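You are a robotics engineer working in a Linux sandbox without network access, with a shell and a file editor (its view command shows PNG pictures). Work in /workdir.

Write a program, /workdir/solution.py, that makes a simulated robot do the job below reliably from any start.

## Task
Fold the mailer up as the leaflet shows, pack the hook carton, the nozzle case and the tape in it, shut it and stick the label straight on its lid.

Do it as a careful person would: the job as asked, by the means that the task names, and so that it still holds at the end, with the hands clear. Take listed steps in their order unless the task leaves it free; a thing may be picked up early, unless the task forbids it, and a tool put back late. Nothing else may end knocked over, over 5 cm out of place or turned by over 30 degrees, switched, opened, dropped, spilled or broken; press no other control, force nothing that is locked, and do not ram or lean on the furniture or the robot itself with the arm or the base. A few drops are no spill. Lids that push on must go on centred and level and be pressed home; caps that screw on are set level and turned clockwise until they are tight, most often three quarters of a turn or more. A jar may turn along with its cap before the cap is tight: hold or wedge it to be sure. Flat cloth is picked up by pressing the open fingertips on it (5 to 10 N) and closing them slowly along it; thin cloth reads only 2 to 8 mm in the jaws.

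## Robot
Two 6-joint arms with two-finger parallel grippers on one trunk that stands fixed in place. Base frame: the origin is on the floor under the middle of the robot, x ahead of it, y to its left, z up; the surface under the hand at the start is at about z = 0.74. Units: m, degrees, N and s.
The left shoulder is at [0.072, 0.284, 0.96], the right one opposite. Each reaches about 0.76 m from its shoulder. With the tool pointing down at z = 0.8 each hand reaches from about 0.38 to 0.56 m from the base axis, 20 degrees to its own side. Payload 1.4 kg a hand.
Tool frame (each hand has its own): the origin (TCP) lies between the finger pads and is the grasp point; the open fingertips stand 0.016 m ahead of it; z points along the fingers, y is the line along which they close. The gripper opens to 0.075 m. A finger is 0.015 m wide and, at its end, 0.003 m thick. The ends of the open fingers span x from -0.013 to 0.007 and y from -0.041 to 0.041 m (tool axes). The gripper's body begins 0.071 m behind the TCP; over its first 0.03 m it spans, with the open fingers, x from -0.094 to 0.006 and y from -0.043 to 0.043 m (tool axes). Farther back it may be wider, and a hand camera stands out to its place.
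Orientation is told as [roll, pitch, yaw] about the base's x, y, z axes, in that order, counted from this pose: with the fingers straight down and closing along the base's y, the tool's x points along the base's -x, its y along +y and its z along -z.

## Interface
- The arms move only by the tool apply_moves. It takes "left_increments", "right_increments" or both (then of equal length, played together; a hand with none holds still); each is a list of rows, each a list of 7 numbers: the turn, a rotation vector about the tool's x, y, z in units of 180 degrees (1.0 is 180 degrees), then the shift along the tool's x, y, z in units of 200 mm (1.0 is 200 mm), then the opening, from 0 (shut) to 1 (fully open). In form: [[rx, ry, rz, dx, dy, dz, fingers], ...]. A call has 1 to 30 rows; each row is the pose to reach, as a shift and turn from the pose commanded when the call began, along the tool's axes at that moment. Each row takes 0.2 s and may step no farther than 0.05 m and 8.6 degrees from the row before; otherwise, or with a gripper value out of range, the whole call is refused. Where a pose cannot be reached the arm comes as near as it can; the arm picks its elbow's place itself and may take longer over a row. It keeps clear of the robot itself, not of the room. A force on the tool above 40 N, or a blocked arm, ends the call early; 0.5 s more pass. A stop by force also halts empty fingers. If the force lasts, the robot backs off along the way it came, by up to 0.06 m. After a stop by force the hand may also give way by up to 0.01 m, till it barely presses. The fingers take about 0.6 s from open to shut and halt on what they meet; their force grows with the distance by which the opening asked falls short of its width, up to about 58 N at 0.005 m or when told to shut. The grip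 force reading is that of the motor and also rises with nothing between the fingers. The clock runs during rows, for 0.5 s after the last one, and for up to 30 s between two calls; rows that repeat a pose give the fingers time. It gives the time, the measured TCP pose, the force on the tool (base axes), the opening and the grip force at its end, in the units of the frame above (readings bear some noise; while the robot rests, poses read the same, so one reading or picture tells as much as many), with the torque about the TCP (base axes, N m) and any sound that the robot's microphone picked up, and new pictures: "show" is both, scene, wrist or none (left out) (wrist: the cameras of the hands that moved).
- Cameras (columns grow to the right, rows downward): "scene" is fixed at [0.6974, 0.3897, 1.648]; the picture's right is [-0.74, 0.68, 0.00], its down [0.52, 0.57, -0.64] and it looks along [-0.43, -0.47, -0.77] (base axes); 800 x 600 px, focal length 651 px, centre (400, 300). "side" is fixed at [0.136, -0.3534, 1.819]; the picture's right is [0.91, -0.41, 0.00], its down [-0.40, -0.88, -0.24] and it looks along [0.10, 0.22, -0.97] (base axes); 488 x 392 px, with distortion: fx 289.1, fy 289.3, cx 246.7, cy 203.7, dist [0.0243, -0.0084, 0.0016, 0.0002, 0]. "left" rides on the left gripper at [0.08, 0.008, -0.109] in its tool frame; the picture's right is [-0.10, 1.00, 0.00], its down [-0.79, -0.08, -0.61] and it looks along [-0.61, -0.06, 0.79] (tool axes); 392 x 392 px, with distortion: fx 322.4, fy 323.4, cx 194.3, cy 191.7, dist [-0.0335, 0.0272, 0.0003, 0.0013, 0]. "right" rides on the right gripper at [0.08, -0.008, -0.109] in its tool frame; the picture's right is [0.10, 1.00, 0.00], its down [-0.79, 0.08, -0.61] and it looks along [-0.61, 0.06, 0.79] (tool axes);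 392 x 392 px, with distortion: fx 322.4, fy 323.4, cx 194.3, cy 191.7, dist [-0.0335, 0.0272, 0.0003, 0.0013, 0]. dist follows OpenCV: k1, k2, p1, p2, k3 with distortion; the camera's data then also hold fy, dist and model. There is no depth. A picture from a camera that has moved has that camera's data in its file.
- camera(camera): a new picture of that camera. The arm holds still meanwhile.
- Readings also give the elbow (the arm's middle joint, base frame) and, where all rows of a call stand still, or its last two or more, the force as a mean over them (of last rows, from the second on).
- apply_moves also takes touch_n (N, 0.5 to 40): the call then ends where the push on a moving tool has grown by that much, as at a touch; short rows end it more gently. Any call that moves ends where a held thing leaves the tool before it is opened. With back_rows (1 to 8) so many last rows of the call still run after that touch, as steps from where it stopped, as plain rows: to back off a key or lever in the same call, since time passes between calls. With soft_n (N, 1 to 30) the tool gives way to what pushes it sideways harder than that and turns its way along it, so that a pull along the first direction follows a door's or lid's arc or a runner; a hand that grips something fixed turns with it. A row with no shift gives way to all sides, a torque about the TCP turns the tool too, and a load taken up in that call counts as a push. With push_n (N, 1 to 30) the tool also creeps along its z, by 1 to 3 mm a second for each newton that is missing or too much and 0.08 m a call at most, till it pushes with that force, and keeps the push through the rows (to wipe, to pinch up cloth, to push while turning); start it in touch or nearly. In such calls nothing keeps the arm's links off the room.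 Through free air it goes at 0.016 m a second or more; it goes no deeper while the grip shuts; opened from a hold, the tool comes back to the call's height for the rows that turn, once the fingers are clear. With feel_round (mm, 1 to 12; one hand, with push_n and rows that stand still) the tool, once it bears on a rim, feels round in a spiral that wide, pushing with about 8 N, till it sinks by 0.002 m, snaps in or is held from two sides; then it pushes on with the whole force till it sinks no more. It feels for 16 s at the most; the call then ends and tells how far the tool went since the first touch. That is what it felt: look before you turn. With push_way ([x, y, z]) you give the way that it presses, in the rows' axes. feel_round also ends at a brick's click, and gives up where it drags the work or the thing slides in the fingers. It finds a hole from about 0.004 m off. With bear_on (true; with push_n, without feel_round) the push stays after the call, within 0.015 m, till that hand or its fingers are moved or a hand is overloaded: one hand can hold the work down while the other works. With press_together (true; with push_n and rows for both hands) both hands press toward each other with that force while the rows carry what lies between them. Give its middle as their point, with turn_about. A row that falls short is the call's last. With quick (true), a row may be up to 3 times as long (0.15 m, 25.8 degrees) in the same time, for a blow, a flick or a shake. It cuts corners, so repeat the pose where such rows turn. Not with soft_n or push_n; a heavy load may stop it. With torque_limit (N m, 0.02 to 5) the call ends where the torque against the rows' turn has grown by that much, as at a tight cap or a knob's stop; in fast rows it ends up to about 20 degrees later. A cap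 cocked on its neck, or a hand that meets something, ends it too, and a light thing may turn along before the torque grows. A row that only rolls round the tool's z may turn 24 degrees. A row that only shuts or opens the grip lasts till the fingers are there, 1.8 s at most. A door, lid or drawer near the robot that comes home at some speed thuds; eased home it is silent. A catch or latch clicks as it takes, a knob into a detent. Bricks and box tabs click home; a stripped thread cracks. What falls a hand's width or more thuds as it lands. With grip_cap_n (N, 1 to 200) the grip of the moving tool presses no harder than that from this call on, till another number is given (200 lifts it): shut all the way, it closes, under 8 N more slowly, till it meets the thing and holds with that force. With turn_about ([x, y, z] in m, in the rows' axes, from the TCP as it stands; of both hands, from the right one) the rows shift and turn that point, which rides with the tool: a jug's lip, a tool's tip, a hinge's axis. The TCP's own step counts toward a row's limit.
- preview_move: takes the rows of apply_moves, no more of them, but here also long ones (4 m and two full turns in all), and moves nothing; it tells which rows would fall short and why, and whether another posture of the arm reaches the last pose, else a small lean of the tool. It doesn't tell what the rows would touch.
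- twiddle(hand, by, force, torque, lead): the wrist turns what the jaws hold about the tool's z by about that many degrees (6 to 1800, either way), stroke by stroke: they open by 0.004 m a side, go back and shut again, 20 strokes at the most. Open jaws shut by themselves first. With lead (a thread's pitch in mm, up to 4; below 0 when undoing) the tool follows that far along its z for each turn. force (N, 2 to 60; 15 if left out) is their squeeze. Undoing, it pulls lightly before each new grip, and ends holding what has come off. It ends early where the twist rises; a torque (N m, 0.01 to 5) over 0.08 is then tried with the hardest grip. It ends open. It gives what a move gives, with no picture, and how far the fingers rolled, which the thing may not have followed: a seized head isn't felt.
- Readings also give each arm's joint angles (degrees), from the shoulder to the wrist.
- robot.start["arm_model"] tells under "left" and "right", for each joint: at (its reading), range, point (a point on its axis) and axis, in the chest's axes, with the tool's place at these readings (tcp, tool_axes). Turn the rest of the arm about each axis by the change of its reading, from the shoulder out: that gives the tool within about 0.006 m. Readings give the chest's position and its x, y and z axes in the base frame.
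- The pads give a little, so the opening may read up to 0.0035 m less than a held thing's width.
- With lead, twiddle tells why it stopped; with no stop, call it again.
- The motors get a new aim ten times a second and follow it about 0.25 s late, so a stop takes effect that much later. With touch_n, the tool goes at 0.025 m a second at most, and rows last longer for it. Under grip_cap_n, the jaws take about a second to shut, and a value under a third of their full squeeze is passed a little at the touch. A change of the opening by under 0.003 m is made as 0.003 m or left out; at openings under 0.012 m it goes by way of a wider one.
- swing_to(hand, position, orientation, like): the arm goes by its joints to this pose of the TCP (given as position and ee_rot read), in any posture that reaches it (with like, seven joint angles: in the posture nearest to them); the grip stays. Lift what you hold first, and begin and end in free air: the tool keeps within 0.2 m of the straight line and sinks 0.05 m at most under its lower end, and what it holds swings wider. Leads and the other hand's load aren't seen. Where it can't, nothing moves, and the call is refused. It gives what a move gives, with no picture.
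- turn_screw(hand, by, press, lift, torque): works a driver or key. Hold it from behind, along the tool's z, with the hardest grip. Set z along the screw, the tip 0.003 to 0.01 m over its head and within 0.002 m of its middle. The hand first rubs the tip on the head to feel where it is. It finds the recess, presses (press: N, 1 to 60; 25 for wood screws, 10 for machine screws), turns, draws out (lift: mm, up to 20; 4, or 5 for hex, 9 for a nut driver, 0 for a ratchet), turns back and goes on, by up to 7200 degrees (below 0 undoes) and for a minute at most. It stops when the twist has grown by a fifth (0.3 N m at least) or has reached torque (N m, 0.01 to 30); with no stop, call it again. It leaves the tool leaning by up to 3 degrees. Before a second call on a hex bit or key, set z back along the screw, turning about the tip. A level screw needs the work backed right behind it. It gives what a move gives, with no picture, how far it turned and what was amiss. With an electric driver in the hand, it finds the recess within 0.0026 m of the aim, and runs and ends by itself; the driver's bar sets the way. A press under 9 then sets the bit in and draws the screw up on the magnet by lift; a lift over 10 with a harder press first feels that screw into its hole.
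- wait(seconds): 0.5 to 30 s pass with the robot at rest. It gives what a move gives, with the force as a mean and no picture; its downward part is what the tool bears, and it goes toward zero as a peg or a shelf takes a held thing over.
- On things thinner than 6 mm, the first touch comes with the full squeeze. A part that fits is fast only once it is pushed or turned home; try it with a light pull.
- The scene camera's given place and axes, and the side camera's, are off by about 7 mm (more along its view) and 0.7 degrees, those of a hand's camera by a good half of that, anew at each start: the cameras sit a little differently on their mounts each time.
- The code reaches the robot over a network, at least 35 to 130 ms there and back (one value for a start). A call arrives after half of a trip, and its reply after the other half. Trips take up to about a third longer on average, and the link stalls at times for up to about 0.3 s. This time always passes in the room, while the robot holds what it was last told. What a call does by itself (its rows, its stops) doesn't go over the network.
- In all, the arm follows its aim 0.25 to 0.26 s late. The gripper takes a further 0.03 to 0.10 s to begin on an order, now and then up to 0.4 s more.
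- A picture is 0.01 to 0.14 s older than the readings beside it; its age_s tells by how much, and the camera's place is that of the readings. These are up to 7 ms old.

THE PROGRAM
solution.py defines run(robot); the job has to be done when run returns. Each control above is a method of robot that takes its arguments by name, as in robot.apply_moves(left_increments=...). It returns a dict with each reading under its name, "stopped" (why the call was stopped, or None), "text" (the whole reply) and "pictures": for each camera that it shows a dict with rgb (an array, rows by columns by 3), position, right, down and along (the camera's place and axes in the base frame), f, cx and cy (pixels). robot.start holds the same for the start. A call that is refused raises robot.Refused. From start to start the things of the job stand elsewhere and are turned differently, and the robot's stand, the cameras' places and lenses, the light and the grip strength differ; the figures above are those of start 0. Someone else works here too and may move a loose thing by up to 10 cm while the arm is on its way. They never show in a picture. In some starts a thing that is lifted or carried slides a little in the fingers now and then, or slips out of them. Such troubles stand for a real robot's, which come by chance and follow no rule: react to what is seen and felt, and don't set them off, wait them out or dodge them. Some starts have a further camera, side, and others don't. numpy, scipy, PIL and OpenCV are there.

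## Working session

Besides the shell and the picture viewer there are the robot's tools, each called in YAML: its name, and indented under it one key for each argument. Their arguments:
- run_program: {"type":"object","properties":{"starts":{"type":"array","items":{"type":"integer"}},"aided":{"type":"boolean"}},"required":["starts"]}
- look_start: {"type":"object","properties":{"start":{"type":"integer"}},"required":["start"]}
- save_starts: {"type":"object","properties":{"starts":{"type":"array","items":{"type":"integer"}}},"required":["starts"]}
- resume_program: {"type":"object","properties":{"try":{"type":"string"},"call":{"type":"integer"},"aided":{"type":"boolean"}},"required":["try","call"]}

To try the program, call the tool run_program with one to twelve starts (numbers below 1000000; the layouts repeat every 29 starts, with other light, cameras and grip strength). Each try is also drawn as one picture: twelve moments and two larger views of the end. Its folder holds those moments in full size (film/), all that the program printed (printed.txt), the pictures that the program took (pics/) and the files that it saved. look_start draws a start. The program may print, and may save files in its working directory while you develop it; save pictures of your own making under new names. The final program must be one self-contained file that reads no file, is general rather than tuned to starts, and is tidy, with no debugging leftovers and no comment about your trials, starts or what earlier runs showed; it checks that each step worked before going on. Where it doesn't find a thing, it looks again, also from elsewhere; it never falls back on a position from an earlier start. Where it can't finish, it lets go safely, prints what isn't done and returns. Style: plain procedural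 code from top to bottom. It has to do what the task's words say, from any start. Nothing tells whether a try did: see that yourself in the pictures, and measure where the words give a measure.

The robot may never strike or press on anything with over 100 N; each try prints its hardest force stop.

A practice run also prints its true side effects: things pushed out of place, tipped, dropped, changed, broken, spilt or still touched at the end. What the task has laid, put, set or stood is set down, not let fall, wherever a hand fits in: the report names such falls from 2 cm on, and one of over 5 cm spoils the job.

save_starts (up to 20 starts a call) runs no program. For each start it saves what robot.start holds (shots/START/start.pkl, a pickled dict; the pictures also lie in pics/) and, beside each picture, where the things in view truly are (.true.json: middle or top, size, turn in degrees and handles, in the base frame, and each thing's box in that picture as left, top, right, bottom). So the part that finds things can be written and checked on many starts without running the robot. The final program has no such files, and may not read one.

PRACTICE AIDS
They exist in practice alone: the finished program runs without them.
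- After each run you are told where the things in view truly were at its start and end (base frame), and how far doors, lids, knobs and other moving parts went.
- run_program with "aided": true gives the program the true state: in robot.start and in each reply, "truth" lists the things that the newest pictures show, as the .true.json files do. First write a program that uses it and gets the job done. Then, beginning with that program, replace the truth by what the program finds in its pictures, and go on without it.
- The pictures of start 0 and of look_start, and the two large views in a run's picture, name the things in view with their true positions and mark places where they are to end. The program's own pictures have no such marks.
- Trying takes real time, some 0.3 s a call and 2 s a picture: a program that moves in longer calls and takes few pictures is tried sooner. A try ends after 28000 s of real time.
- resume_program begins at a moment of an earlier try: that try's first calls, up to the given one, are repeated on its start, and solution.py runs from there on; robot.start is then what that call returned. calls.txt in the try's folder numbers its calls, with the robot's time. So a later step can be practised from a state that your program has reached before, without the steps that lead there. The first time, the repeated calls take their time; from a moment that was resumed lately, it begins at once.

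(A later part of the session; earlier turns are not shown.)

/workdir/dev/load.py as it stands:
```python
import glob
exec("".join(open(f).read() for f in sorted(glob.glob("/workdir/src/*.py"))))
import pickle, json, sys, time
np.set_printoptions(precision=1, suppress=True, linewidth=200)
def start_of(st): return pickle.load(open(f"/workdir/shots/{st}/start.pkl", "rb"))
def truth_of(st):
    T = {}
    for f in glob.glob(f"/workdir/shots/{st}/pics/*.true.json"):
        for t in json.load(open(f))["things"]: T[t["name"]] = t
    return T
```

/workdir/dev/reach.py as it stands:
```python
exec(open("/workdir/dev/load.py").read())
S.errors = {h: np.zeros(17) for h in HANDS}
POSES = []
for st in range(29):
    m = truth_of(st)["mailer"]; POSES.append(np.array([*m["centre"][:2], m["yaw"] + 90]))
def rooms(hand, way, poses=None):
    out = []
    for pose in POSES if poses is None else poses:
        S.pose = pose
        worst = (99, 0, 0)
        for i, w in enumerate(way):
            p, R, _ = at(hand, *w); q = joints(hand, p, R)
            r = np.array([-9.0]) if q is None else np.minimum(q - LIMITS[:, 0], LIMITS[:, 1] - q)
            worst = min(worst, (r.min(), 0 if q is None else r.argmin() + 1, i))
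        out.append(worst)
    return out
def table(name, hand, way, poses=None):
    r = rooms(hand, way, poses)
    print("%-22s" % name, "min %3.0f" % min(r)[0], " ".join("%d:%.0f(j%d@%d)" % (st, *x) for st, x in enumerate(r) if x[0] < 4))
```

```bash
cd /workdir && cat src/c_frame.py src/d_model.py src/e_walls.py src/f_sides.py
```

```text
# ---------------------------------------------------------------- poses in the mailer's frame

def stance(yaw=0.0, ahead=0.0, out=0.0):
    """Axes of the left tool in the mailer's frame.

    From pointing down with the camera toward the robot, it is turned about the vertical (90 puts the camera
    inward), leans outward and then points so far ahead.
    """
    return turn(Y, -ahead) @ turn(X, -out) @ turn(Z, yaw) @ DOWN


def at(hand, point, axes, opening=0.0, finger=0):
    """Waypoint that puts the fingertips (or with finger 1 or -1, that one's pad) at a point.

    Point and opening are in mm. All is told as for the left hand and mirrored for the right.
    """
    origin, frame = frame_of(S.pose)
    mirror = np.diag([1, SIGN[hand], 1])
    p = (np.array(point) - finger * opening / 2 * axes[:, 1]) / 1000 - axes @ TIP
    return origin + frame @ mirror @ p, frame @ mirror @ axes @ mirror, opening / 1000


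def trace(hand, way, **options):
    """Take the fingertips along waypoints, each given as for at()."""
    return move({hand: [at(hand, *stop) for stop in way]}, **options)


def polar(angle, along, above=0.0):
    """Level distance from a crease and height of a point on a panel that is folded up by this angle."""
    c, s = np.cos(np.radians(angle)), np.sin(np.radians(angle))
    return along * c - above * s, 1.5 + along * s + above * c




def lag(hand):
    """How far the fingertips are held back from where they were sent (mm, told as for the left hand)."""
    (p, R), (aim_p, aim_R) = where(hand), aim(hand)
    return frame_of(S.pose)[1].T @ (p + R @ TIP - aim_p - aim_R @ TIP) * 1000 * [1, SIGN[hand], 1]


def hold(hand, u, v, axes, opening=0.0):
    """Pin the card to the table with the fingertips."""
    trace(hand, [((u, v, 60), axes, opening), ((u, v, 14), axes, opening)])
    trace(hand, [((u, v, -2), axes, opening)], step=0.006)


def lift_edge(hand, u, v, length, top=48, opening=55):
    """Pry a flat side panel off the table: one pad pushes on its cut edge and takes it up briskly by friction.

    While the edge is on the pad it holds the fingers back, which tells that it came along.
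    """
    def pad(out, z):
        return (u, v + out, z), stance(0, 3, 8), opening, 1

    trace(hand, [pad(10, 50)])
    for push in (14, 17, 11, 20):
        trace(hand, [pad(10, 12)])
        trace(hand, [pad(10, -5)], step=0.005)
        floor = lag(hand)[2] - 5
        trace(hand, [pad(9, floor - 0.5), pad(-push, floor - 0.5)], step=0.005)
        arc = [polar(angle, length) for angle in np.linspace(0, top, 4)[1:]]
        trace(hand, [pad(out - length - push, floor + z - 2.5) for out, z in arc], step=0.02)
        held = lag(hand)[1] > 6.5
        trace(hand, [pad(12, 45)])
        if held:
            return
    raise Failed("a panel does not come off the table")


def pause(seconds):
    S.last = S.robot.wait(seconds=seconds)
# ---------------------------------------------------------------- the mailer as hinged panels

def both_sides(half):
    return half + [(u, -v) for u, v in half[::-1]]


# Each panel: the one it hangs on, the way from its crease to its end, how far out that crease lies, and its
# outline in the flat blank (mm). Side panels are given for the left and mirrored.
MIDDLE_PANELS = {
    "front": ("base", (-1, 0), 54, both_sides([(-54, 90), (-118.5, 90), (-118.5, 10), (-113, 8.5), (-109.5, 4)])),
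    "back": ("base", (1, 0), 54, both_sides([(54, 90), (118.5, 90)])),
    "lid": ("back", (1, 0), 118.5, both_sides([(118.5, 82.5), (223, 82.5)])),
    "flap": ("lid", (1, 0), 223, both_sides([(223, 77.5), (263, 77.5), (272.6, 74.4), (279.5, 67.4), (282.8, 58)]))}
SIDE_PANELS = {
    "front ear": ("front", 90, [(-116.5, 90), (-114.8, 115.3), (-100.6, 139.5), (-60, 139.5), (-56, 90)]),
    "back ear": ("back", 90, [(56, 90), (60, 139.5), (100.6, 139.5), (114.8, 115.3), (116.5, 90)]),
    "wing": ("lid", 82.5, [(120, 82.5), (127.4, 102.8), (135.4, 113.6), (148.6, 126.4), (165.3, 138), (196.8, 138),
                           (217, 82.5)]),
    "outer": ("base", 93.3, [(-55.1, 93.3), (-55.1, 158.4), (55.1, 158.4), (55.1, 93.3)]),
    "top": ("outer", 158.4, [(-51.2, 158.4), (-51.2, 165.1), (51.2, 165.1), (51.2, 158.4)]),
    "inner": ("top", 165.1, [(-51, 165.1), (-47.8, 227.3), (47.8, 227.3), (51, 165.1)])}
PANELS = {"base": (None, None, 0, both_sides([(-54, 93.3), (54, 93.3)])), **MIDDLE_PANELS}
for _hand in HANDS:
    for _name, (_parent, _crease, _outline) in SIDE_PANELS.items():
        PANELS[_hand + " " + _name] = (_parent if _parent in PANELS else _hand + " " + _parent, (0, SIGN[_hand]),
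                                       _crease, [(u, v * SIGN[_hand]) for u, v in _outline[::SIGN[_hand]]])


def placings(folds):
    """For each panel the turn and shift (mm) that take it from the flat blank to its place in the mailer's frame."""
    placed = {"base": (np.eye(3), np.zeros(3))}
    for name, (parent, way, crease, _) in list(PANELS.items())[1:]:
        R, p = placed[parent]
        hinge = np.array([way[0] * crease, way[1] * crease, 1.5])
        fold = turn([way[1], -way[0], 0], folds.get(name, 0))
        placed[name] = R @ fold, p + R @ (hinge - fold @ hinge)
    return placed


def grip(panel, folds, uv, slant, opening=0.0):
    """Stop that pinches a left panel at a point of the flat blank.

    Seen on the flat blank, the hand comes from the left, or by the slant from the lid's side.
    """
    R, p = placings(folds)[panel]
    back = R @ [np.sin(np.radians(slant)), np.cos(np.radians(slant)), 0]
    return R @ np.r_[uv, 1.5] + p, np.column_stack([np.cross(R[:, 2], back), -R[:, 2], -back]), opening
# ---------------------------------------------------------------- front and back wall

def ear_grip(wall, angle, bend, slant, opening=0.0, back=0.0):
    """Stop that pinches the ear of the front or back wall, the hand slanting toward the wall's upper edge."""
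    s = 1 if wall == "back" else -1
    uv = np.array([92 * s, 113]) + back * turn(Z, -s * slant)[:2, 1]
    return grip("left %s ear" % wall, {wall: angle, "left %s ear" % wall: bend}, uv, s * slant, opening)


def carry(hand, way, **options):
    """Go through (mailer's pose, stop) pairs, taking the mailer along."""
    waypoints = []
    for pose, stop in way:
        S.pose = np.array(pose, float)
        waypoints.append(at(hand, *stop))
    move({hand: waypoints}, **options)


def park(hand):
    go(hand, *park_pose(hand), step=0.045)


def take_ear(wall, slant):
    """Pry the right ear of a flat wall off the table and pinch it."""
    u = 78 if wall == "back" else -78
    pin = stance(-90, 5 if wall == "back" else 15, 20)
    hold("left", u, 55, pin)
    locate()
    lift_edge("right", u, 139.5, 49.5)
    point, axes, _ = ear_grip(wall, 0, 45, slant)
    trace("right", [(point + [0, 55, 35], axes, 34), (point + [0, 52, 0], axes, 34)])
    trace("right", [(point, axes, 34)], step=0.015)
    trace("right", [(point, axes, 0)], rest=3)
    trace("left", [((u, 55, 70), pin)])
    park("left")


def raise_back_wall(y):
    trace("right", [ear_grip("back", angle, 50, 0) for angle in (0, 15, 30, 42, 54)], step=0.015)
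    carry("right", [((0.35, y, -15), ear_grip("back", 54, 50, 0))], step=0.015)
    pause(2)
    trace("right", [ear_grip("back", 40, 45, 0), ear_grip("back", 26, 34, 0)], step=0.015)
    trace("right", [ear_grip("back", 26, 34, 0, 20)], rest=2)
    locate()
    trace("right", [ear_grip("back", 24, 40, 40, 20)])
    trace("right", [ear_grip("back", 24, 40, 40)], rest=3)
    way = [((x, y, yaw), ear_grip("back", angle, bend, 40)) for angle, bend, x, yaw in [
        (40, 48, 0.35, -12), (60, 40, 0.36, -8), (80, 20, 0.38, -4), (100, 0, 0.39, 0), (120, -8, 0.39, 0),
        (135, -12, 0.39, 0), (149, -14, 0.39, 0)]]
    carry("right", way, step=0.015)
    pause(8)
    carry("right", way[:2:-1] + [((0.43, y, 18), ear_grip("back", 86, 10, 40))], step=0.015)
    trace("right", [ear_grip("back", 86, 10, 40, 25)], rest=3)
    trace("right", [ear_grip("back", 86, 10, 40, 25, 55)])
    trace("right", [((20, 190, 110), stance(0, 3, 8), 55)])
    locate()


FRONT_GRIP = (-54, 55, 48), stance(-90, 0, 22)


def raise_front_wall(y):
    way = [((x, y, yaw), ear_grip("front", angle, bend, 45)) for angle, bend, x, yaw in [
        (30, 45, 0.43, 18), (60, 30, 0.41, 15), (80, 15, 0.39, 14), (100, 3, 0.37, 14), (120, -6, 0.35, 18)]]
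    carry("right", way, step=0.015)
    pause(5)
    carry("right", [way[-2], ((0.39, y, 0), ear_grip("front", 92, 15, 45))], step=0.015)
    locate()
    point, axes = FRONT_GRIP
    trace("left", [(point - 60 * axes[:, 2], axes, 45)])
    trace("left", [(point, axes, 45)], step=0.02)
    trace("left", [(point, axes, 0)], rest=3)
# ---------------------------------------------------------------- ears and side walls

def bear_down(hand, point, axes, force):
    """Lower the shut fingers from this point till they press on the mailer with about that force."""
    point = np.array(point, float)
    for _ in range(5):
        missing = force / STIFFNESS - lag(hand)[2]
        if missing < 1:
            break
        point[2] -= missing
        trace(hand, [(point, axes)], step=0.005)


def insist(hand, stop, most=30):
    """Make up for what the arm gives under a springy load at this stop."""
    for _ in range(2):
        extra = -lag(hand)
        trace(hand, [(stop[0] + extra * min(1, most / np.linalg.norm(extra)), *stop[1:])], step=0.01)


EAR_STANCES = {"back": {0: (0, 0, 42), 45: (0, 10, 48), 75: (10, 40, 35), 105: (15, 45, 25), 138: (15, 48, 28)},
               "front": {0: (-45, 20, 20), 45: (0, 25, 35), 90: (-15, 28, 35), 138: (-60, 10, 45)}}


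def fold_ear(hand, wall, peak=146):
    """Push an ear round from behind with the shut fingertips, so far that it springs back to square.

    They slide toward the ear's end meanwhile, so that their friction keeps the wall drawn upright.
    """
    def stop(bend, along, off=5):
        R, p = placings({wall: 90 if wall == "front" else 85, "left %s ear" % wall: bend})["left %s ear" % wall]
        stances = EAR_STANCES[wall]
        angles = [np.interp(bend, list(stances), column) for column in zip(*stances.values())]
        return R @ [83 if wall == "back" else -83, 90 + along, -off] + p, stance(*angles), 0

    first = min(S.folds["%s %s ear" % (hand, wall)], 60)
    point, axes, _ = stop(first, 30, off=22)
    trace(hand, [(point + [0, 60, 60], axes), (point + [0, 45, 10], axes), (point, axes)])
    way = [stop(bend, np.interp(bend, [0, 70, peak], [30, 26, 40])) for bend in np.linspace(first, peak, 10)]
    trace(hand, way, step=0.015)
    insist(hand, way[-1])
    locate("peak")
    pause(3)
    trace(hand, [stop(125, 43), stop(105, 48), stop(90, 52), stop(70, 45, off=14)], step=0.015)
    point, axes, _ = stop(70, 45, off=14)
    trace(hand, [(point + [0, 45, 60], axes)])
```

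```bash
cd /workdir && cat dev/devlib.py dev/geo.py dev/e1.py dev/show.py
```

```text
# ---------------------------------------------------------------- dev only
import pickle, time, os
np.set_printoptions(precision=1, suppress=True, linewidth=200)
LOG = []
_T0 = time.time()
_look0 = look
def look(name):
    r = S.robot.camera(camera=name)
    v = View(name, hand_camera(name, reading(name)) if name in HANDS else S.fixed[name], r["pictures"][name]["rgb"])
    S.truth = r.get("truth")
    LOG.append(dict(tag=getattr(S, "tag", ""), name=name, cam=tuple(v.camera), rgb=v.rgb, truth=S.truth, t=S.last["t"], hands={h: (*where(h), S.last[h + "_opening"]) for h in HANDS}, pose=getattr(S, "pose", None), folds=dict(getattr(S, "folds", {}))))
    return v
def dump():
    pickle.dump(LOG, open("log.pkl", "wb"))
class Counting:
    def __init__(self, robot, n=0): self.r = robot; self.n = n; self.start = robot.start
    def __getattr__(self, k):
        f = getattr(self.r, k)
        if k == "Refused": return f
        def g(**kw):
            self.n += 1
            return f(**kw)
        return g
def checkpoint(name):
    d = {k: v for k, v in vars(S).items() if k != "robot"}
    d["last"] = {k: v for k, v in d["last"].items() if k != "pictures"}
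    d["fixed"] = {k: tuple(v) for k, v in S.fixed.items()}; d["mount"] = {k: tuple(v) for k, v in S.mount.items()}
    d["calls"] = S.robot.n
    pickle.dump(d, open(f"ck_{name}.pkl", "wb"))
    print("CK", name, "call", S.robot.n, "t", S.last["t"], "wall %.0f" % (time.time() - _T0))
def restore(robot, path):
    vars(S).update(pickle.load(open(path, "rb")))
    S.fixed = {k: Camera(*v) for k, v in S.fixed.items()}; S.mount = {k: Camera(*v) for k, v in S.mount.items()}
    S.robot = Counting(robot, S.calls)
def local(p):
    o, A = frame_of(S.pose)
    return A.T @ (p - o) * 1000
def rep(tag, *hands):
    o, A = frame_of(S.pose)
    for h in hands or HANDS:
        p, R = where(h); pa, Ra = aim(h)
        print(tag, h[0], "tip", local(p + R @ TIP), "lag", A.T @ (p + R @ TIP - pa - Ra @ TIP) * 1000, "rot", A.T @ turn_of(R @ Ra.T), "F", A.T @ S.last[h + "_ft_force"], "op %.1f" % (S.last[h + "_opening"] * 1000), S.last["stopped"] or "", *[l for l in S.last["text"].split("\n") if "reach" in l or "sound" in l or "click" in l])
def angles(tag, *cams):
    S.tag = tag; T = {}
    for c in cams or ("scene",):
        look(c)
        T.update({t["name"]: t for t in S.truth or []})
    m = T.get("mailer")
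    short = lambda n: "".join(w[0] for w in n.split()[1:]).upper()
    print(tag, "TRUE", m and (np.round(np.array(m["centre"]) * 1000), m["yaw"] + 90, m["tilt"]), " ".join("%s=%.0f" % (short(n), t["now"]) for n, t in sorted(T.items()) if "now" in t and abs(t["now"]) > 1))
    return T
def tell(tag, *hands):
    T = {t["name"]: t for t in S.last.get("truth") or []}
    m = T.get("mailer")
    short = lambda n: "".join(w[0] for w in n.split()[1:]).upper()
    print(tag, "t%.0f" % S.last["t"], m and ((local(np.array(m["centre"]))[:2]), "%.0f" % (m["yaw"] + 90 - S.pose[2]), m["tilt"]), " ".join("%s=%.0f" % (short(n), t["now"]) for n, t in sorted(T.items()) if "now" in t and abs(t["now"]) > 1))
    for h in hands: rep("   ", h)
    return T
_move0 = move
def move(ways, **kw):
    for h, way in ways.items():
        r = [round(room(h, *read_pose(h, *w[:2]))) for w in way]
        if min(r) < 3: print("ROOM", h, r)
    ok = _move0(ways, **kw)
    if not ok:
        print("SHORT", S.last["stopped"], [l for l in S.last["text"].split("\n") if "reach" in l])
        if not kw.get("touch_n"): dump(); raise SystemExit
    for l in S.last["text"].split("\n"):
        if any(k in l for k in ("sound", "click", "heard", "thud")): print("SOUND", l)
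    return ok
FULL = {"front": "front wall", "back": "back wall", "lid": "lid", "flap": "tuck flap"}
for _h in HANDS: FULL.update({_h + " front ear": _h + " front ear", _h + " back ear": _h + " back ear", _h + " wing": _h + " lid wing", _h + " outer": _h + " outer wall", _h + " top": _h + " wall top", _h + " inner": _h + " inner wall"})
def true_state(*cams):
    T = {}
    for c in cams or ("scene", "side"):
        look(c); T.update({t["name"]: t for t in S.truth or []})
    m = T["mailer"]; pose = np.array([*m["centre"][:2], (m["yaw"] + 90 + 90) % 180 - 90])
    piv = [T["mailer " + n] for n in ("back wall", "front wall") if "mailer " + n in T]
    if not hasattr(S, "gauge"): S.gauge = S.pose - pose
    folds = dict(getattr(S, "folds", {}))
    folds.update({k: T["mailer " + n]["now"] for k, n in FULL.items() if "mailer " + n in T})
    S.fresh = {k for k, n in FULL.items() if "mailer " + n in T}
    if "back" not in S.fresh:
        for n, lid in (("lid", 0), ("left lid wing", 0.45), ("right lid wing", 0.45), ("tuck flap", 0.62)):
            if "mailer " + n in T and (not lid or abs(folds.get("lid", 0)) < 5):
                d = turn(Z, -pose[2]) @ (np.array(T["mailer " + n]["pivot"]) - [*pose[:2], 0.7415])
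                folds["back"] = np.degrees(np.arctan2(d[2], d[0] - 0.054)) - lid * folds.get("lid", 0); S.fresh.add("back"); break
    return pose + S.gauge, folds, m["tilt"], T
def cheat(tag="", *cams):
    S.tag = tag
    pose, S.folds, tilt, S.T = true_state(*cams)
    print(tag, "t%.0f" % S.last["t"], "moved", local(np.r_[pose[:2], TABLE])[:2], "%.0f" % (pose[2] - S.pose[2]), "tilt", tilt, " ".join("%s=%.0f%s" % ("".join(w[0] for w in k.split()).upper() if " " in k else k, v, "" if k in S.fresh else "?") for k, v in S.folds.items() if abs(v) > 2))
    S.pose = pose
def preview(hand, stops):
    p0, R0 = S.command[hand]; rows = []
    for st in stops:
        p, R, op = at(hand, *st); p, R = read_pose(hand, p, R)
        rows.append([*(turn_of(R0.T @ R) / 180), *(R0.T @ (p - p0) / 0.2), op / JAW])
    return S.robot.preview_move(**{hand + "_increments": rows})

def locate(tag=""):
    cheat(tag)
exec(open("/workdir/dev/reach.py").read())
def grid(*r): return np.stack(np.meshgrid(*[np.linspace(a, b, max(2, int(abs(b - a) / s) + 1)) for a, b, s in r], indexing="ij"), -1).reshape(-1, 3)
def shell(*r):
    g = grid(*r); lo, hi = g.min(0), g.max(0)
    return g[((g == lo) | (g == hi)).any(1)]
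_house = shell((-94, 6, 7), (-43, 43, 7), (-101, -71, 7))
_cyl = np.array([[-44 + 31 * np.cos(a), 31 * np.sin(a), z] for a in np.arange(0, 6.28, 0.3) for z in np.arange(-200, -100, 8)])
_cam = shell((-17, 17, 7), (-17, 17, 7), (-25, 3, 7)) @ turn(Y, -37.5).T + [80, 0, -109]
_brk = shell((0, 75, 8), (-10, 10, 10), (-130, -118, 12))
_ball = np.array([[np.cos(a) * np.cos(b), np.sin(a) * np.cos(b), np.sin(b)] for a in np.arange(0, 6.28, 0.35) for b in np.arange(-1.4, 1.5, 0.35)])
def finger_pts(op, start=0):
    P = []
    for d in np.arange(start, 87, 3.0):
        x0 = max(-7 - d * 0.84, -62); t = 3 + d * 0.19
        for x in np.linspace(x0, 7, max(2, int((7 - x0) / 4))):
            for s in (1, -1): P += [[x, s * op / 2, 16 - d], [x, s * (op / 2 + t), 16 - d]]
    return np.array(P)
_F = {}; FEEDER = False
def hand_parts(hand, w):
    """points in the mailer frame (mm)"""
    p, R, op = at(hand, *w); o, A = frame_of(S.pose)
    k = round(op * 1000)
    if k not in _F: _F[k] = finger_pts(k)
    f = lambda P: (P @ R.T + (p - o) * 1000) @ A
    parts = dict(finger=f(_F[k]), house=f(_house), cyl=f(_cyl), cam=f(np.vstack([_cam, _brk])))
    q = joints(hand, p, R)
    if q is not None:
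        s = SIGN[hand]; Rq = turn(Z, -s * q[0]); pp = np.array([0.06, 0.3 * s, 0.96]) + 0.02 * Rq[:, 0]
        Rq = Rq @ turn(Y, q[1]); el = pp + UPPER_ARM * Rq[:, 2]; Rq = Rq @ turn(Y, q[2]); j4 = el + Rq @ [-FOREARM[1], 0, FOREARM[0]]
        Rq = Rq @ turn(Y, q[3]); j5 = j4 + WRIST_LINK * Rq[:, 2]
        C = [j5 + Rq[:, 0] * t for t in (-0.05, -0.025, 0, 0.02)] + [j4, (j4 + j5) / 2] + [el + (j4 - el) * t for t in np.arange(0.3, 1, 0.12)]
        parts["arm"] = (np.vstack([c * 1000 + _ball * 38 for c in C]) - o * 1000) @ A
    return parts, q
def panel_dist(P, name, placed):
    R, p = placed[name]; L = (P - p) @ R; poly = np.array(PANELS[name][3], float)
    dz = np.abs(L[:, 2] - 1.5) - 1.5
    a = poly; b = np.roll(poly, -1, 0); d = b - a
    t = np.clip(((L[:, None, :2] - a) * d).sum(-1) / (d * d).sum(-1), 0, 1)
    e = np.linalg.norm(L[:, None, :2] - a - t[..., None] * d, axis=-1).min(1)
    y = L[:, 1:2]; cross = ((a[:, 1] > y) != (b[:, 1] > y)) & (L[:, :1] < a[:, 0] + (y - a[:, 1]) * d[:, 0] / np.where(d[:, 1] == 0, 1e-9, d[:, 1]))
    e = np.where(cross.sum(1) % 2 == 1, 0, e)
    return np.hypot(e, np.maximum(dz, 0)).min()
def clear(hand, w, folds, skip=()):
    """sorted list of (clearance, part, against)"""
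    parts, q = hand_parts(hand, w); placed = placings(folds); o, A = frame_of(S.pose); out = []
    for k, P in parts.items():
        if k != "finger": out.append(((P[:, 2] - np.where((P[:, 1] < -150) & ((P[:, 0] > 60) | (P[:, 1] < -235)), 20, 3)).min(), k, "table"))
        W = P @ A.T + o * 1000
        out.append((np.hypot(np.maximum(W[:, 0] - 140, 0), np.maximum(np.abs(W[:, 2] - 895) - 25, 0)).min() - 35, k, "body"))
        if hand == "left" and FEEDER: out.append((np.hypot(np.maximum(255 - P[:, 1], 0), np.maximum(P[:, 2] - 78, 0)).min(), k, "feeder"))
        for n in PANELS:
            if k == "finger" and n.replace(hand + " ", "") in skip: continue
            R, p = placed[n]; c = R @ np.r_[np.mean(PANELS[n][3], 0), 0] + p
            Q = P[np.linalg.norm(P - c, axis=1) < 150]
            if len(Q): out.append((panel_dist(Q, n, placed), k, n))
    return sorted(out), q
def qroom(q): return (-9, 0) if q is None else min(zip(np.minimum(q - LIMITS[:, 0], LIMITS[:, 1] - q), range(1, 7)))
def check(tag, hand, w, folds, skip=()):
    c, q = clear(hand, w, folds, skip)
    print("%-10s" % tag, "room %3.0f j%d" % qroom(q), None if q is None else q.round(), "; ".join("%.0f %s/%s" % x for x in c[:3]))
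def draw(items, name="a", size=380, views=((0, 0), (90, 0), (0, 90))):
    """items: list of (folds, {hand: waypoint}); orthographic views (azimuth, elevation)"""
    rows = []
    for az, el in views:
        V = turn(X, el) @ np.array([[0, -1, 0], [0, 0, -1], [1, 0, 0]]) @ turn(Z, az); row = []
        for folds, hands in items:
            im = np.full((size, size, 3), 255, np.uint8); k = size / 520
            px = lambda P: np.int32(((np.atleast_2d(P) - [20, 0, 110]) @ V.T)[:, :2] * k + size / 2)
            for h, w in hands.items():
                for part, P in hand_parts(h, w)[0].items():
                    col = dict(finger=(0, 0, 220), house=(90, 90, 90), cyl=(150, 150, 150), cam=(220, 0, 0), arm=(190, 210, 190))[part]
                    for x, y in px(P):
                        if 0 <= x < size and 0 <= y < size: im[y, x] = col
            for n, (R, p) in placings(folds).items():
                poly = np.array(PANELS[n][3], float); cv2.polylines(im, [px(np.c_[poly, np.full(len(poly), 1.5)] @ R.T + p)], True, (30, 110, 170), 1)
            row.append(im)
        rows.append(np.hstack(row))
    cv2.imwrite(f"/workdir/v/{name}.png", np.vstack(rows))
def worst(tag, hand, way, poses, skip=()):
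    """way: list of (folds, waypoint); prints the worst room over poses and the worst clearances"""
    for i, (folds, w) in enumerate(way):
        rs = []; cs = []
        for pose in poses:
            S.pose = np.array(pose, float); c, q = clear(hand, w, folds, skip); rs.append((*qroom(q), pose)); cs += c[:4]
        seen = {}
        for c in sorted(cs): seen.setdefault(c[1:], c)
        print("%-8s %d" % (tag, i), "room %3.0f j%d %s" % min(rs), "|", "; ".join("%.0f %s/%s" % x for x in list(seen.values())[:3]))
WORK = [(0.38, 0, 0), (0.38, -0.11, 0), (0.38, 0.07, 0), (0.42, -0.1, 0), (0.42, 0.06, 0)]
def up(w, dz): return (np.asarray(w[0]) + [0, 0, dz], *w[1:])
from scipy.spatial import cKDTree
def gap(wl, wr):
    A, B = hand_parts("left", wl)[0], hand_parts("right", wr)[0]
    return min((cKDTree(P).query(Q)[0].min(), a, b) for a, P in A.items() for b, Q in B.items())
def run(robot):
    restore(robot, "/workdir/runs/050_start28/ck_a.pkl")
    trace("right", [((60, 200, 130), stance(0, 0, 30), 0)])
    fold_ear("right", "back"); locate("back ear")
    fold_ear("right", "front"); locate("front ear"); checkpoint("a")
    dump()
import sys, pickle, cv2, numpy as np, glob
run = sorted(glob.glob(f"/workdir/runs/{sys.argv[1]}*"))[-1]
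L = pickle.load(open(run + "/log.pkl", "rb"))
if len(sys.argv) == 2:
    print([(i, e["tag"], e["name"]) for i, e in enumerate(L)]); sys.exit()
idx = eval("list(" + sys.argv[2] + ")") if sys.argv[2] != "all" else range(len(L))
size = int(sys.argv[3]) if len(sys.argv) > 3 else 392
cols = int(sys.argv[4]) if len(sys.argv) > 4 else 4
sys.path.insert(0, "/workdir/dev"); exec(open("/workdir/dev/load.py").read())
ims = []
for i in idx:
    e = L[i]; im = e["rgb"][..., ::-1]
    if e["name"] in ("scene", "side"):
        cam = Camera(*e["cam"]); c = np.array([e["pose"][0] + 0.02, e["pose"][1], 0.8]); q = project(cam, c)
        r = cam.focal[0] * 0.22 / np.linalg.norm(c - cam.p)
        M = np.array([[size / 2 / r, 0, size / 2 - q[0] * size / 2 / r], [0, size / 2 / r, size / 2 - q[1] * size / 2 / r]])
        im = cv2.warpAffine(im, M, (size, size), flags=cv2.INTER_CUBIC)
    else: im = cv2.resize(im[::-1, ::-1], (size, size), interpolation=cv2.INTER_CUBIC)
    im = np.ascontiguousarray(im); cv2.putText(im, f"{i % len(L)} {e['tag']} {e['name']}", (3, 14), 0, 0.5, (0, 0, 255), 1); ims.append(im)
while len(ims) % cols and len(ims) > cols: ims.append(ims[0] * 0)
cv2.imwrite("/workdir/v/a.png", np.vstack([np.hstack(ims[i:i + cols]) for i in range(0, len(ims), cols)]))
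```

```bash
cd /workdir && cat src/b_cam.py
```

```text
# ---------------------------------------------------------------- cameras

Camera = namedtuple("Camera", "p R focal centre dist")
View = namedtuple("View", "name camera rgb")


def camera_of(picture):
    axes = Rotation.from_matrix(np.column_stack([picture[k] for k in ("right", "down", "along")])).as_matrix()
    return Camera(np.array(picture["position"], float), axes,
                  np.array([picture["f"], picture.get("fy", picture["f"])]),
                  np.array([picture["cx"], picture["cy"]]), np.array(picture.get("dist", np.zeros(5)), float))


def nudged(camera, change):
    """The camera shifted (mm) and turned (degrees) along its parent's axes."""
    return camera._replace(p=camera.p + change[:3] / 1000, R=turn(change[3:], 1) @ camera.R)


def hand_camera(hand, read, errors=None):
    e = S.errors[hand] if errors is None else errors
    p, R = true_pose(hand, *read, e)
    mount = nudged(S.mount[hand], e[11:])
    return mount._replace(p=p + R @ mount.p, R=R @ mount.R)


def project(camera, points):
    """Pixels of points; those behind the camera or far outside its view land off the picture."""
    local = (points - camera.p) @ camera.R
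    depth = np.maximum(local[..., 2], 1e-3)
    x, y = np.clip(local[..., 0] / depth, -1.5, 1.5), np.clip(local[..., 1] / depth, -1.5, 1.5)
    k1, k2, p1, p2, k3 = camera.dist
    r2 = x * x + y * y
    gain = 1 + r2 * (k1 + r2 * (k2 + r2 * k3))
    bent = np.stack([x * gain + 2 * p1 * x * y + p2 * (r2 + 2 * x * x),
                     y * gain + p1 * (r2 + 2 * y * y) + 2 * p2 * x * y], -1)
    return bent * camera.focal + camera.centre


def look(name):
    rgb = S.robot.camera(camera=name)["pictures"][name]["rgb"]
    return View(name, hand_camera(name, reading(name)) if name in HANDS else S.fixed[name], rgb)


def top_view(view, centre, z, half, cell):
    """The picture laid onto a level plane: rows run along x, columns along y. Also where it has data."""
    steps = np.arange(-round(half / cell), round(half / cell) + 1) * cell
    x, y = np.meshgrid(centre[0] + steps, centre[1] + steps, indexing="ij")
    pixels = project(view.camera, np.stack([x, y, np.full_like(x, z)], -1)).astype(np.float32)
    seen = ((pixels >= 0) & (pixels <= np.array(view.rgb.shape[1::-1]) - 1)).all(-1)
    return cv2.remap(view.rgb, pixels[..., 0], pixels[..., 1], cv2.INTER_LINEAR).astype(np.float32), seen


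# ---------------------------------------------------------------- the flat blank

BOARD = 0.003
# Left half of the blank's outline (u, v in mm), in runs that have card on their right.
OUTLINE = [
    [(-118.5, 11), (-118.5, 89)],
    [(-116.5, 91), (-114.8, 115.3), (-100.6, 139.5), (-60, 139.5)],
    [(-55.1, 143), (-55.1, 158)],
    [(-51.2, 160), (-47.8, 227.3), (-42, 227.3)],
    [(-14, 227.3), (14, 227.3)],
    [(42, 227.3), (47.8, 227.3), (51.2, 160)],
    [(55.1, 158), (55.1, 143)],
    [(60, 139.5), (100.6, 139.5), (114.8, 115.3), (115.7, 104)],
    [(127.4, 102.8), (135.4, 113.6), (148.6, 126.4), (165.3, 138), (196.8, 138), (216.5, 84)],
    [(226, 77.5), (263, 77.5), (272.6, 74.4), (279.5, 67.4), (282.8, 58), (282.8, 0)]]
SLOTS = [[(17, 84.5), (39, 84.5)], [(39, 89), (17, 89)], [(-39, 84.5), (-17, 84.5)], [(-17, 89), (-39, 89)]]


def frame_of(pose):
    """Origin and axes of the mailer from its x, y and yaw."""
    return np.array([pose[0], pose[1], TABLE]), turn(Z, pose[2])


def outline_points(pose):
    """Points along the flat blank's upper edge, and the way out of the card at each."""
    points, normals = [], []
    for line in OUTLINE + SLOTS:
        for a, b in zip(np.array(line[:-1], float), np.array(line[1:], float)):
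            length, along = np.linalg.norm(b - a), unit(b - a)
            count = max(1, int((length - 3) / 4))
            for distance in 1.5 + (length - 3) * (np.arange(count) + 0.5) / count:
                for mirror in ([1, 1, 1], [1, -1, 1]):
                    points.append(np.r_[(a + distance * along) / 1000, BOARD] * mirror)
                    normals.append(np.r_[-along[1], along[0], 0] * mirror)
    origin, axes = frame_of(pose)
    return np.array(points) @ axes.T + origin, np.array(normals) @ axes.T


def find_blank(views):
    """Rough x, y and yaw of the blank, by sliding its shape over the card-coloured part of the table."""
    cell, half, centre = 0.005, 0.7, (0.4, 0.0)
    votes = 0
    for view in views:
        rgb, seen = top_view(view, centre, TABLE, half, cell)
        warmth, bright = np.log((rgb[..., 0] + 5) / (rgb[..., 2] + 5)), rgb.mean(-1)
        lit = seen & (bright > 70)
        warmth -= np.percentile(warmth[lit], 25)
        votes = votes + (lit & (warmth > 0.25) & (warmth < 0.9)) * 1.0 - (lit & (warmth < 0.18) & (bright < 215))
    side = np.array([corner for line in OUTLINE for corner in line]) / 1000
    shape = np.vstack([side, side[::-1] * [1, -1]])
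    best = (-np.inf, None)
    for yaw in range(-60, 61, 2):
        inside = np.zeros((131, 131), np.uint8)
        cv2.fillPoly(inside, [np.int32((shape @ turn(Z, yaw)[:2, :2].T / cell + 65)[:, ::-1] * 16)], 1, shift=4)
        rim = cv2.dilate(inside, np.ones((11, 11), np.uint8)) - inside
        score = cv2.filter2D(np.float32(votes), -1, np.float32(inside) - 1.5 * rim, borderType=cv2.BORDER_CONSTANT)
        row, column = np.unravel_index(score.argmax(), score.shape)
        if score.max() / inside.sum() > best[0]:
            best = (score.max() / inside.sum(), np.r_[centre + np.array([row, column]) * cell - half, yaw])
    return best


def fit_outline(view, pose, reach=40):
    """The camera's true place that puts the blank's outline on its edges in the picture.

    Gives the camera, the covariance of its place (mm, degrees) and how many edge points agree.
    """
    smooth = cv2.GaussianBlur(np.float32(view.rgb), (0, 0), 0.7)
    warmth, bright = smooth[..., 0] - smooth[..., 2], smooth.mean(-1)
    points, normals = outline_points(pose)
    change = np.zeros(6)
    for span in [r for r in (40, 25, 15, 8, 5, 3, 3) if r <= reach]:
        camera = nudged(view.camera, change)
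        pixels = project(camera, points)
        along = project(camera, points + 0.001 * np.cross(normals, Z)) - pixels
        out = np.c_[-along[:, 1], along[:, 0]] / (np.linalg.norm(along, axis=1, keepdims=True) + 1e-9)
        out *= np.sign(((project(camera, points + 0.001 * normals) - pixels) * out).sum(1, keepdims=True))
        offsets = np.arange(-span - 3, span + 3.01, 0.5)
        line = (pixels[:, None] + offsets[:, None] * out[:, None])[..., ::-1].transpose(2, 0, 1)
        warm, light = (map_coordinates(layer, line, order=1, cval=np.nan) for layer in (warmth, bright))
        drop = np.nan_to_num((warm[:, 4:-8] - warm[:, 8:-4]) * (light[:, 12:] > 70) * (light[:, :-12] > 90))
        shift, strength = peak(drop, offsets[6:-6])
        found = strength > 15
        if found.sum() < 20:
            return view.camera, None, 0
        edge = (pixels + shift[:, None] * out)[found]

        def misses(x):
            return ((project(nudged(view.camera, x), points[found]) - edge) * out[found]).sum(1)

        prior = np.diag([1 / 20 ** 2] * 3 + [1 / 6 ** 2] * 3) * max(1, span / 3) ** 3
        change, covariance = robust_steps(misses, change, prior, max(0.5, span / 5))
    return nudged(view.camera, change), covariance, int((np.abs(misses(change)) < 0.7).sum())


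def peak(profiles, offsets):
    """Place and height of each row's highest value; no height where that lies at an end."""
    rows, top = np.arange(len(profiles)), profiles.argmax(1)
    inner = np.clip(top, 1, profiles.shape[1] - 2)
    before, height, after = (profiles[rows, inner + k] for k in (-1, 0, 1))
    fraction = np.clip(0.5 * (before - after) / np.minimum(before + after - 2 * height, -1e-6), -1, 1)
    return offsets[inner] + fraction * (offsets[1] - offsets[0]), height * (top == inner)


def robust_steps(misses, x, prior, scale, count=4):
    """Gauss-Newton steps that give little weight to misses far over the scale."""
    for _ in range(count):
        miss = misses(x)
        slopes = np.column_stack([(misses(x + 0.01 * e) - miss) / 0.01 for e in np.eye(len(x))])
        weight = 1 / (1 + (miss / scale) ** 2)
        normal = slopes.T @ (weight[:, None] * slopes) + prior
        x = x - np.linalg.solve(normal, slopes.T @ (weight * miss) + prior @ x)
    return x, np.linalg.inv(normal)


# ---------------------------------------------------------------- calibration

FINGERTIPS = np.array([[0.006, -0.039, 0.016], [0.006, 0.039, 0.016]])
ERROR_SIZES = np.array([2] * 6 + [6] * 3 + [0.7] * 2 + [4] * 3 + [0.7] * 3, float)


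def fingertip_pixels(hand, views):
    """The ends of the open fingers: they stay dark while the background changes."""
    lightest = np.sort([np.float32(view.rgb).mean(-1) for view in views], 0)[-len(views) // 3]
    tips = []
    for guess in project(S.mount[hand], FINGERTIPS):
        left, top = np.int32(guess) - 40
        patch = cv2.resize(lightest[top:top + 85, left:left + 80], None, fx=4, fy=4, interpolation=cv2.INTER_CUBIC)
        dark = patch < (np.percentile(patch, 3) + np.median(patch[:100])) / 2
        _, labels, boxes, _ = cv2.connectedComponentsWithStats(np.uint8(dark))
        finger = 1 + boxes[1:, cv2.CC_STAT_AREA].argmax()
        end = boxes[finger, cv2.CC_STAT_TOP]
        tips.append([left + (np.where(labels[end + 8] == finger)[0].mean() + 0.5) / 4 - 0.5, top + end / 4 - 0.5])
    return np.array(tips)


def viewing_poses(hand, pose):
    """Tool poses of many kinds from which the hand's camera sees much of the blank."""
    s, (origin, axes) = SIGN[hand], frame_of(pose)
    poses = []
    for u, v, yaw, ahead, inward in [
            (50, 70, -15, 0, 0), (60, 30, 20, -25, 0), (30, 60, 45, 15, 10), (80, 60, 60, -10, 30), (20, 20, 85, 0, 0),
            (40, 60, 90, 30, -5), (60, 90, 115, -10, -10), (70, 20, 110, 10, 35), (40, 100, 55, 5, -20)]:
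        R = axes @ turn(Y, -ahead) @ turn(X, -s * inward) @ turn(Z, -s * yaw) @ DOWN
        target = origin + axes @ [u / 1000, s * v / 1000, 0]
        toward_shoulder = unit([0.06, 0.3 * s, TABLE] - target)
        sight = R @ [-0.5, 0, 0.866]
        for retreat in np.arange(0, 0.16, 0.02):
            camera = target + retreat * toward_shoulder + sight * 0.25 / sight[2]
            p = camera - R @ S.mount[hand].p
            if room(hand, p, R) > 5 and camera[0] > 0.2 and p[2] > TABLE + 0.09:
                poses.append((p, R))
                break
    return poses


def survey(hand, pose):
    """Look at the blank from all round; for each view the reading and the camera's place in the mailer's frame."""
    origin, axes = frame_of(pose)
    views, sightings = [], []
    for p, R in viewing_poses(hand, pose):
        go(hand, p, R, JAW, step=0.045, rest=1)
        views.append(look(hand))
        camera, covariance, count = fit_outline(views[-1], pose)
        if count >= 50:
            spread = np.kron(np.eye(2), axes)
            covariance = spread.T @ covariance @ spread * 0.3 + np.diag([1.0] * 3 + [0.04] * 3)
            sightings.append((reading(hand), axes.T @ (camera.p - origin), axes.T @ camera.R,
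                              np.linalg.cholesky(np.linalg.inv(covariance)).T))
    if len(sightings) < 4:
        raise Failed("the mailer is not seen well enough by the %s hand" % hand)
    return sightings, fingertip_pixels(hand, views)


def calibrate(pose, surveys):
    """Set both arms' errors from their surveys, and give the mailer's pose in the frame that they then share."""
    def misses(x):
        origin, axes = frame_of(pose + x[:3] * [0.001, 0.001, 1])
        parts = [x[:3] / [15, 15, 2]]
        for hand, errors in zip(HANDS, x[3:].reshape(2, -1)):
            sightings, tips = surveys[hand]
            parts += [errors / ERROR_SIZES, (project(nudged(S.mount[hand], errors[11:]), FINGERTIPS) - tips).ravel() / 0.5]
            for read, p, R, weight in sightings:
                camera = hand_camera(hand, read, errors)
                parts.append(weight @ np.r_[(axes.T @ (camera.p - origin) - p) * 1000, turn_of(axes.T @ camera.R @ R.T)])
        return np.concatenate(parts)

    fit = least_squares(misses, np.zeros(37), loss="soft_l1", f_scale=2.0, diff_step=None, max_nfev=25)
    S.errors = dict(zip(HANDS, fit.x[3:].reshape(2, -1)))
    return pose + fit.x[:3] * [0.001, 0.001, 1]


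def find_mailer():
    """Find the blank and use it as the target that calibrates the arms and the fixed cameras."""
    move({hand: [park_pose(hand)] for hand in HANDS}, step=0.045)
    views = [look(name) for name in S.fixed]
    score, pose = find_blank(views)
    surveys = {}
    for hand in HANDS:
        surveys[hand] = survey(hand, pose)
        go(hand, *park_pose(hand), step=0.045)
    S.pose = calibrate(pose, surveys)
    for view in views:
        camera, _, count = fit_outline(view, S.pose, reach=15)
        if count >= 80:
            S.fixed[view.name] = camera
```

```bash
cd /workdir && cat dev/load.py dev/reach.py dev/p1.py dev/p2.py; cat runs/053_start28/printed.txt; ls runs/053_start28 runs/053_start28/film; ls shots/28 shots/28/pics; python3 dev/show.py 053
```

```text
import glob
exec("".join(open(f).read() for f in sorted(glob.glob("/workdir/src/*.py"))))
import pickle, json, sys, time
np.set_printoptions(precision=1, suppress=True, linewidth=200)
def start_of(st): return pickle.load(open(f"/workdir/shots/{st}/start.pkl", "rb"))
def truth_of(st):
    T = {}
    for f in glob.glob(f"/workdir/shots/{st}/pics/*.true.json"):
        for t in json.load(open(f))["things"]: T[t["name"]] = t
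    return T
exec(open("/workdir/dev/load.py").read())
S.errors = {h: np.zeros(17) for h in HANDS}
POSES = []
for st in range(29):
    m = truth_of(st)["mailer"]; POSES.append(np.array([*m["centre"][:2], m["yaw"] + 90]))
def rooms(hand, way, poses=None):
    out = []
    for pose in POSES if poses is None else poses:
        S.pose = pose
        worst = (99, 0, 0)
        for i, w in enumerate(way):
            p, R, _ = at(hand, *w); q = joints(hand, p, R)
            r = np.array([-9.0]) if q is None else np.minimum(q - LIMITS[:, 0], LIMITS[:, 1] - q)
            worst = min(worst, (r.min(), 0 if q is None else r.argmin() + 1, i))
        out.append(worst)
    return out
def table(name, hand, way, poses=None):
    r = rooms(hand, way, poses)
    print("%-22s" % name, "min %3.0f" % min(r)[0], " ".join("%d:%.0f(j%d@%d)" % (st, *x) for st, x in enumerate(r) if x[0] < 4))
exec(open("/workdir/dev/geo.py").read())
S.pose = np.array([0.39, 0, 0])
base = {"back": 84, "front": 90, "left back ear": 80, "left front ear": 80}
items = []
for A, B, C in ((30, 15, 15), (70, 45, 45), (90, 70, 70), (90, 90, 90)):
    items.append((dict(base, **{"left outer": A, "left top": B, "left inner": C}), {"right": (*FRONT_GRIP, 3)}))
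draw(items, size=380, views=((0, 0),))
exec(open("/workdir/dev/load.py").read())
def rect(c, size, yaw):
    return np.array(c[:2]) + np.array([[1, 1], [1, -1], [-1, -1], [-1, 1]]) * np.array(size[:2]) / 2 @ turn(Z, yaw)[:2, :2].T
def dense(P): return np.vstack([a + (b - a) * np.linspace(0, 1, 30)[:, None] for a, b in zip(P, np.roll(P, -1, 0))])
LAY = []
for st in range(29):
    T = truth_of(st); m = T["mailer"]
    it = np.array([T[n]["centre"][:2] for n in ("hook carton", "nozzle case", "tape")])
    c = it.mean(0); d = np.linalg.svd(it - c)[2][0]
    tray = rect(c, (0.26, 0.13), np.degrees(np.arctan2(d[1], d[0])))
    l = T["label"]; fc = np.array(l["centre"][:2]) + 0.037 * turn(Z, l["yaw"] + 90)[:2, 0]
    feeder = rect(fc, (0.12, 0.118), l["yaw"] + 90)
    LAY.append((np.array([*m["centre"][:2], m["yaw"] + 90]), tray, feeder, it, l))
    foot = np.array(both_sides([(-118, 140), (-55, 160), (-48, 227), (48, 227), (55, 160), (65, 140)])) / 1000
    def free(x, y, yaw):
        P = np.float32(foot @ turn(Z, yaw)[:2, :2].T + [x, y])
        return min(-cv2.pointPolygonTest(P, tuple(map(float, p)), True) for p in np.vstack([dense(tray), dense(feeder)]))
    ys = np.arange(-0.25, 0.2, 0.01); out = []
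    for x, yaw in ((0.43, 18), (0.35, 10), (0.35, -15), (0.39, 0), (0.43, -18)):
        ok = [y for y in ys if free(x, y, yaw) > 0.025]; out.append("%5.2f..%5.2f" % (ok[0], ok[-1]) if ok else "     -      ")
    if __name__ == "__main__": print("%2d" % st, "%.2f %5.2f %3.0f" % tuple(LAY[-1][0]), "tray %.2f %.2f" % tuple(c), "feeder %.2f %.2f %3.0f |" % (*fc, l["yaw"] + 90), *out, sep="  ")
peak t158 moved [0. 0.] 0 tilt 0 RFE=10 back=69 RBE=135 RW=-16 front=90
back ear t165 moved [0. 0.] 0 tilt 0 RFE=10 back=69 RBE=78 RW=-16 front=90
peak t174 moved [0. 0.] 0 tilt 0 RFE=139 back=69 RBE=78 RW=-16? front=90
front ear t181 moved [0. 0.] 0 tilt 0 RFE=80 back=69? RBE=78 RW=-16? front=90
CK a call 120 t 181.1 wall 107
runs/053_start28:
calls.txt
ck_a.pkl
film
film.png
log.pkl
pics
printed.txt
solution.py

runs/053_start28/film:
00_147s.png
01_156s.png
02_156s.png
03_158s.png
04_158s.png
05_165s.png
06_165s.png
07_174s.png
08_174s.png
09_181s.png
10_181s.png
11_181s.png
shots/28:
pics
start.pkl

shots/28/pics:
000_left.json
000_left.png
000_left.true.json
000_right.json
000_right.png
000_right.true.json
000_scene.json
000_scene.png
000_scene.true.json
000_side.json
000_side.png
000_side.true.json
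[(0, 'peak', 'scene'), (1, 'peak', 'side'), (2, 'back ear', 'scene'), (3, 'back ear', 'side'), (4, 'peak', 'scene'), (5, 'peak', 'side'), (6, 'front ear', 'scene'), (7, 'front ear', 'side')]
```

View /workdir/start0/pics/000_scene.png

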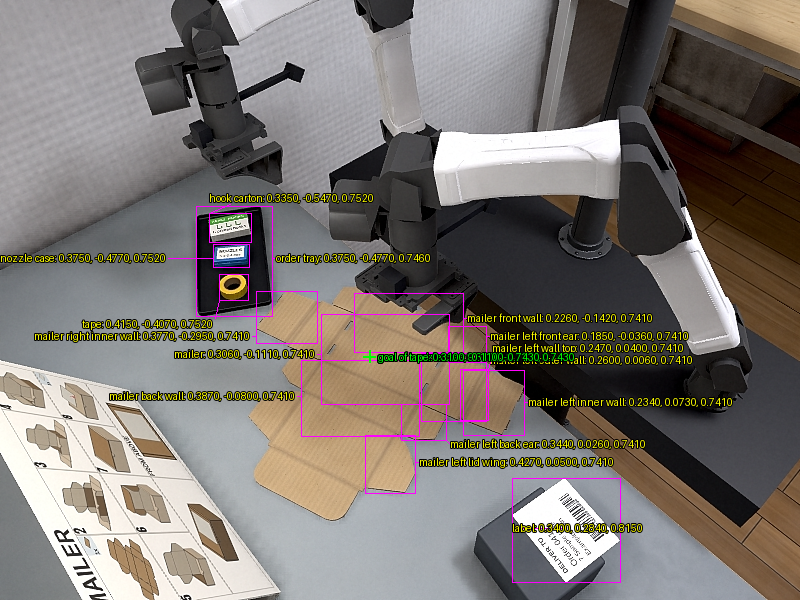

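```bash
cd /workdir && python3 dev/show.py 053 "[6,7]" 700 2; cat shots/28/pics/000_scene.true.json | python3 -c "
import json,sys
d=json.load(sys.stdin)
for k in d:
    if k!='things': print(k,d[k])
for t in d['things']: print(t)
" | cut -c1-420
```

```text
time_s 0.0
{'name': 'mailer', 'centre': [0.33, 0.002, 0.741], 'size': [0.186, 0.108, 0.003], 'yaw': -86.0, 'tilt': 0, 'foot_top_z': [0.74, 0.743], 'box': [317, 294, 428, 383]}
{'name': 'hook carton', 'centre': [0.574, -0.285, 0.752], 'size': [0.075, 0.048, 0.016], 'yaw': -83.0, 'tilt': 0, 'foot_top_z': [0.744, 0.76], 'box': [155, 251, 200, 294]}
{'name': 'mailer inside', 'top': [0.334, 0.002, 0.743], 'size': [0.142, 0.081], 'yaw': -86.0}
{'name': 'nozzle case', 'centre': [0.494, -0.289, 0.752], 'size': [0.062, 0.04, 0.016], 'yaw': -93.0, 'tilt': 0, 'foot_top_z': [0.744, 0.76], 'box': [202, 236, 234, 270]}
{'name': 'tape', 'centre': [0.414, -0.293, 0.752], 'size': [0.049, 0.049, 0.016], 'yaw': 93.0, 'tilt': 0, 'foot_top_z': [0.744, 0.76], 'box': [242, 222, 269, 247]}
{'name': 'label', 'centre': [0.349, 0.374, 0.815], 'size': [0.1, 0.091, 0.0], 'yaw': -88.0, 'tilt': 0, 'foot_top_z': [0.814, 0.816], 'box': [448, 455, 547, 555]}
{'name': 'mailer left outer wall', 'centre': [0.321, 0.127, 0.741], 'moves': 'turns', 'axis': [1.0, 0.07, 0.0], 'pivot': [0.323, 0.095, 0.741], 'now': -0.0, 'shut_open': [90.0, 0.0], 'box': [376, 349, 453, 413]}
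{'name': 'mailer left wall top', 'centre': [0.319, 0.163, 0.741], 'moves': 'turns', 'axis': [1.0, 0.07, 0.0], 'pivot': [0.319, 0.16, 0.741], 'now': 0.0, 'shut_open': [90.0, 0.0], 'box': [401, 378, 453, 414]}
{'name': 'mailer left back ear', 'centre': [0.407, 0.121, 0.741], 'handles': [[0.402, 0.139, 0.741]], 'moves': 'turns', 'axis': [1.0, 0.07, 0.0], 'pivot': [0.411, 0.097, 0.741], 'now': 0.0, 'shut_open': [90.0, 0.0], 'box': [343, 382, 389, 419]}
{'name': 'mailer left front ear', 'centre': [0.237, 0.109, 0.741], 'handles': [[0.24, 0.128, 0.741]], 'moves': 'turns', 'axis': [1.0, 0.07, 0.0], 'pivot': [0.237, 0.085, 0.741], 'now': -0.0, 'shut_open': [90.0, 0.0], 'box': [429, 330, 467, 367]}
{'name': 'mailer left inner wall', 'centre': [0.316, 0.198, 0.741], 'handles': [[0.315, 0.222, 0.741]], 'moves': 'turns', 'axis': [1.0, 0.07, 0.0], 'pivot': [0.318, 0.166, 0.741], 'now': 0.0, 'shut_open': [90.0, 0.0], 'box': [403, 380, 477, 444]}
{'name': 'mailer back wall', 'centre': [0.416, 0.007, 0.741], 'moves': 'turns', 'axis': [0.07, -1.0, 0.0], 'pivot': [0.384, 0.005, 0.741], 'now': -0.0, 'shut_open': [90.0, 0.0], 'box': [285, 308, 375, 402]}
{'name': 'mailer front wall', 'centre': [0.244, -0.004, 0.741], 'moves': 'turns', 'axis': [-0.07, 1.0, 0.0], 'pivot': [0.276, -0.002, 0.741], 'now': 0.0, 'shut_open': [90.0, 0.0], 'box': [380, 292, 457, 348]}
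{'name': 'mailer left lid wing', 'centre': [0.494, 0.119, 0.741], 'handles': [[0.502, 0.144, 0.741]], 'moves': 'turns', 'axis': [1.0, 0.07, 0.0], 'pivot': [0.494, 0.095, 0.741], 'now': 0.0, 'shut_open': [90.0, 0.0], 'box': [286, 399, 341, 453]}
{'name': 'mailer lid', 'centre': [0.501, 0.013, 0.741], 'moves': 'turns', 'axis': [0.07, -1.0, 0.0], 'pivot': [0.448, 0.01, 0.741], 'now': -0.0, 'shut_open': [90.0, 0.0], 'box': [234, 329, 339, 435]}
{'name': 'mailer right outer wall', 'centre': [0.338, -0.124, 0.741], 'moves': 'turns', 'axis': [-1.0, -0.07, 0.0], 'pivot': [0.336, -0.092, 0.741], 'now': -0.0, 'shut_open': [90.0, 0.0], 'box': [297, 274, 336, 307]}
```

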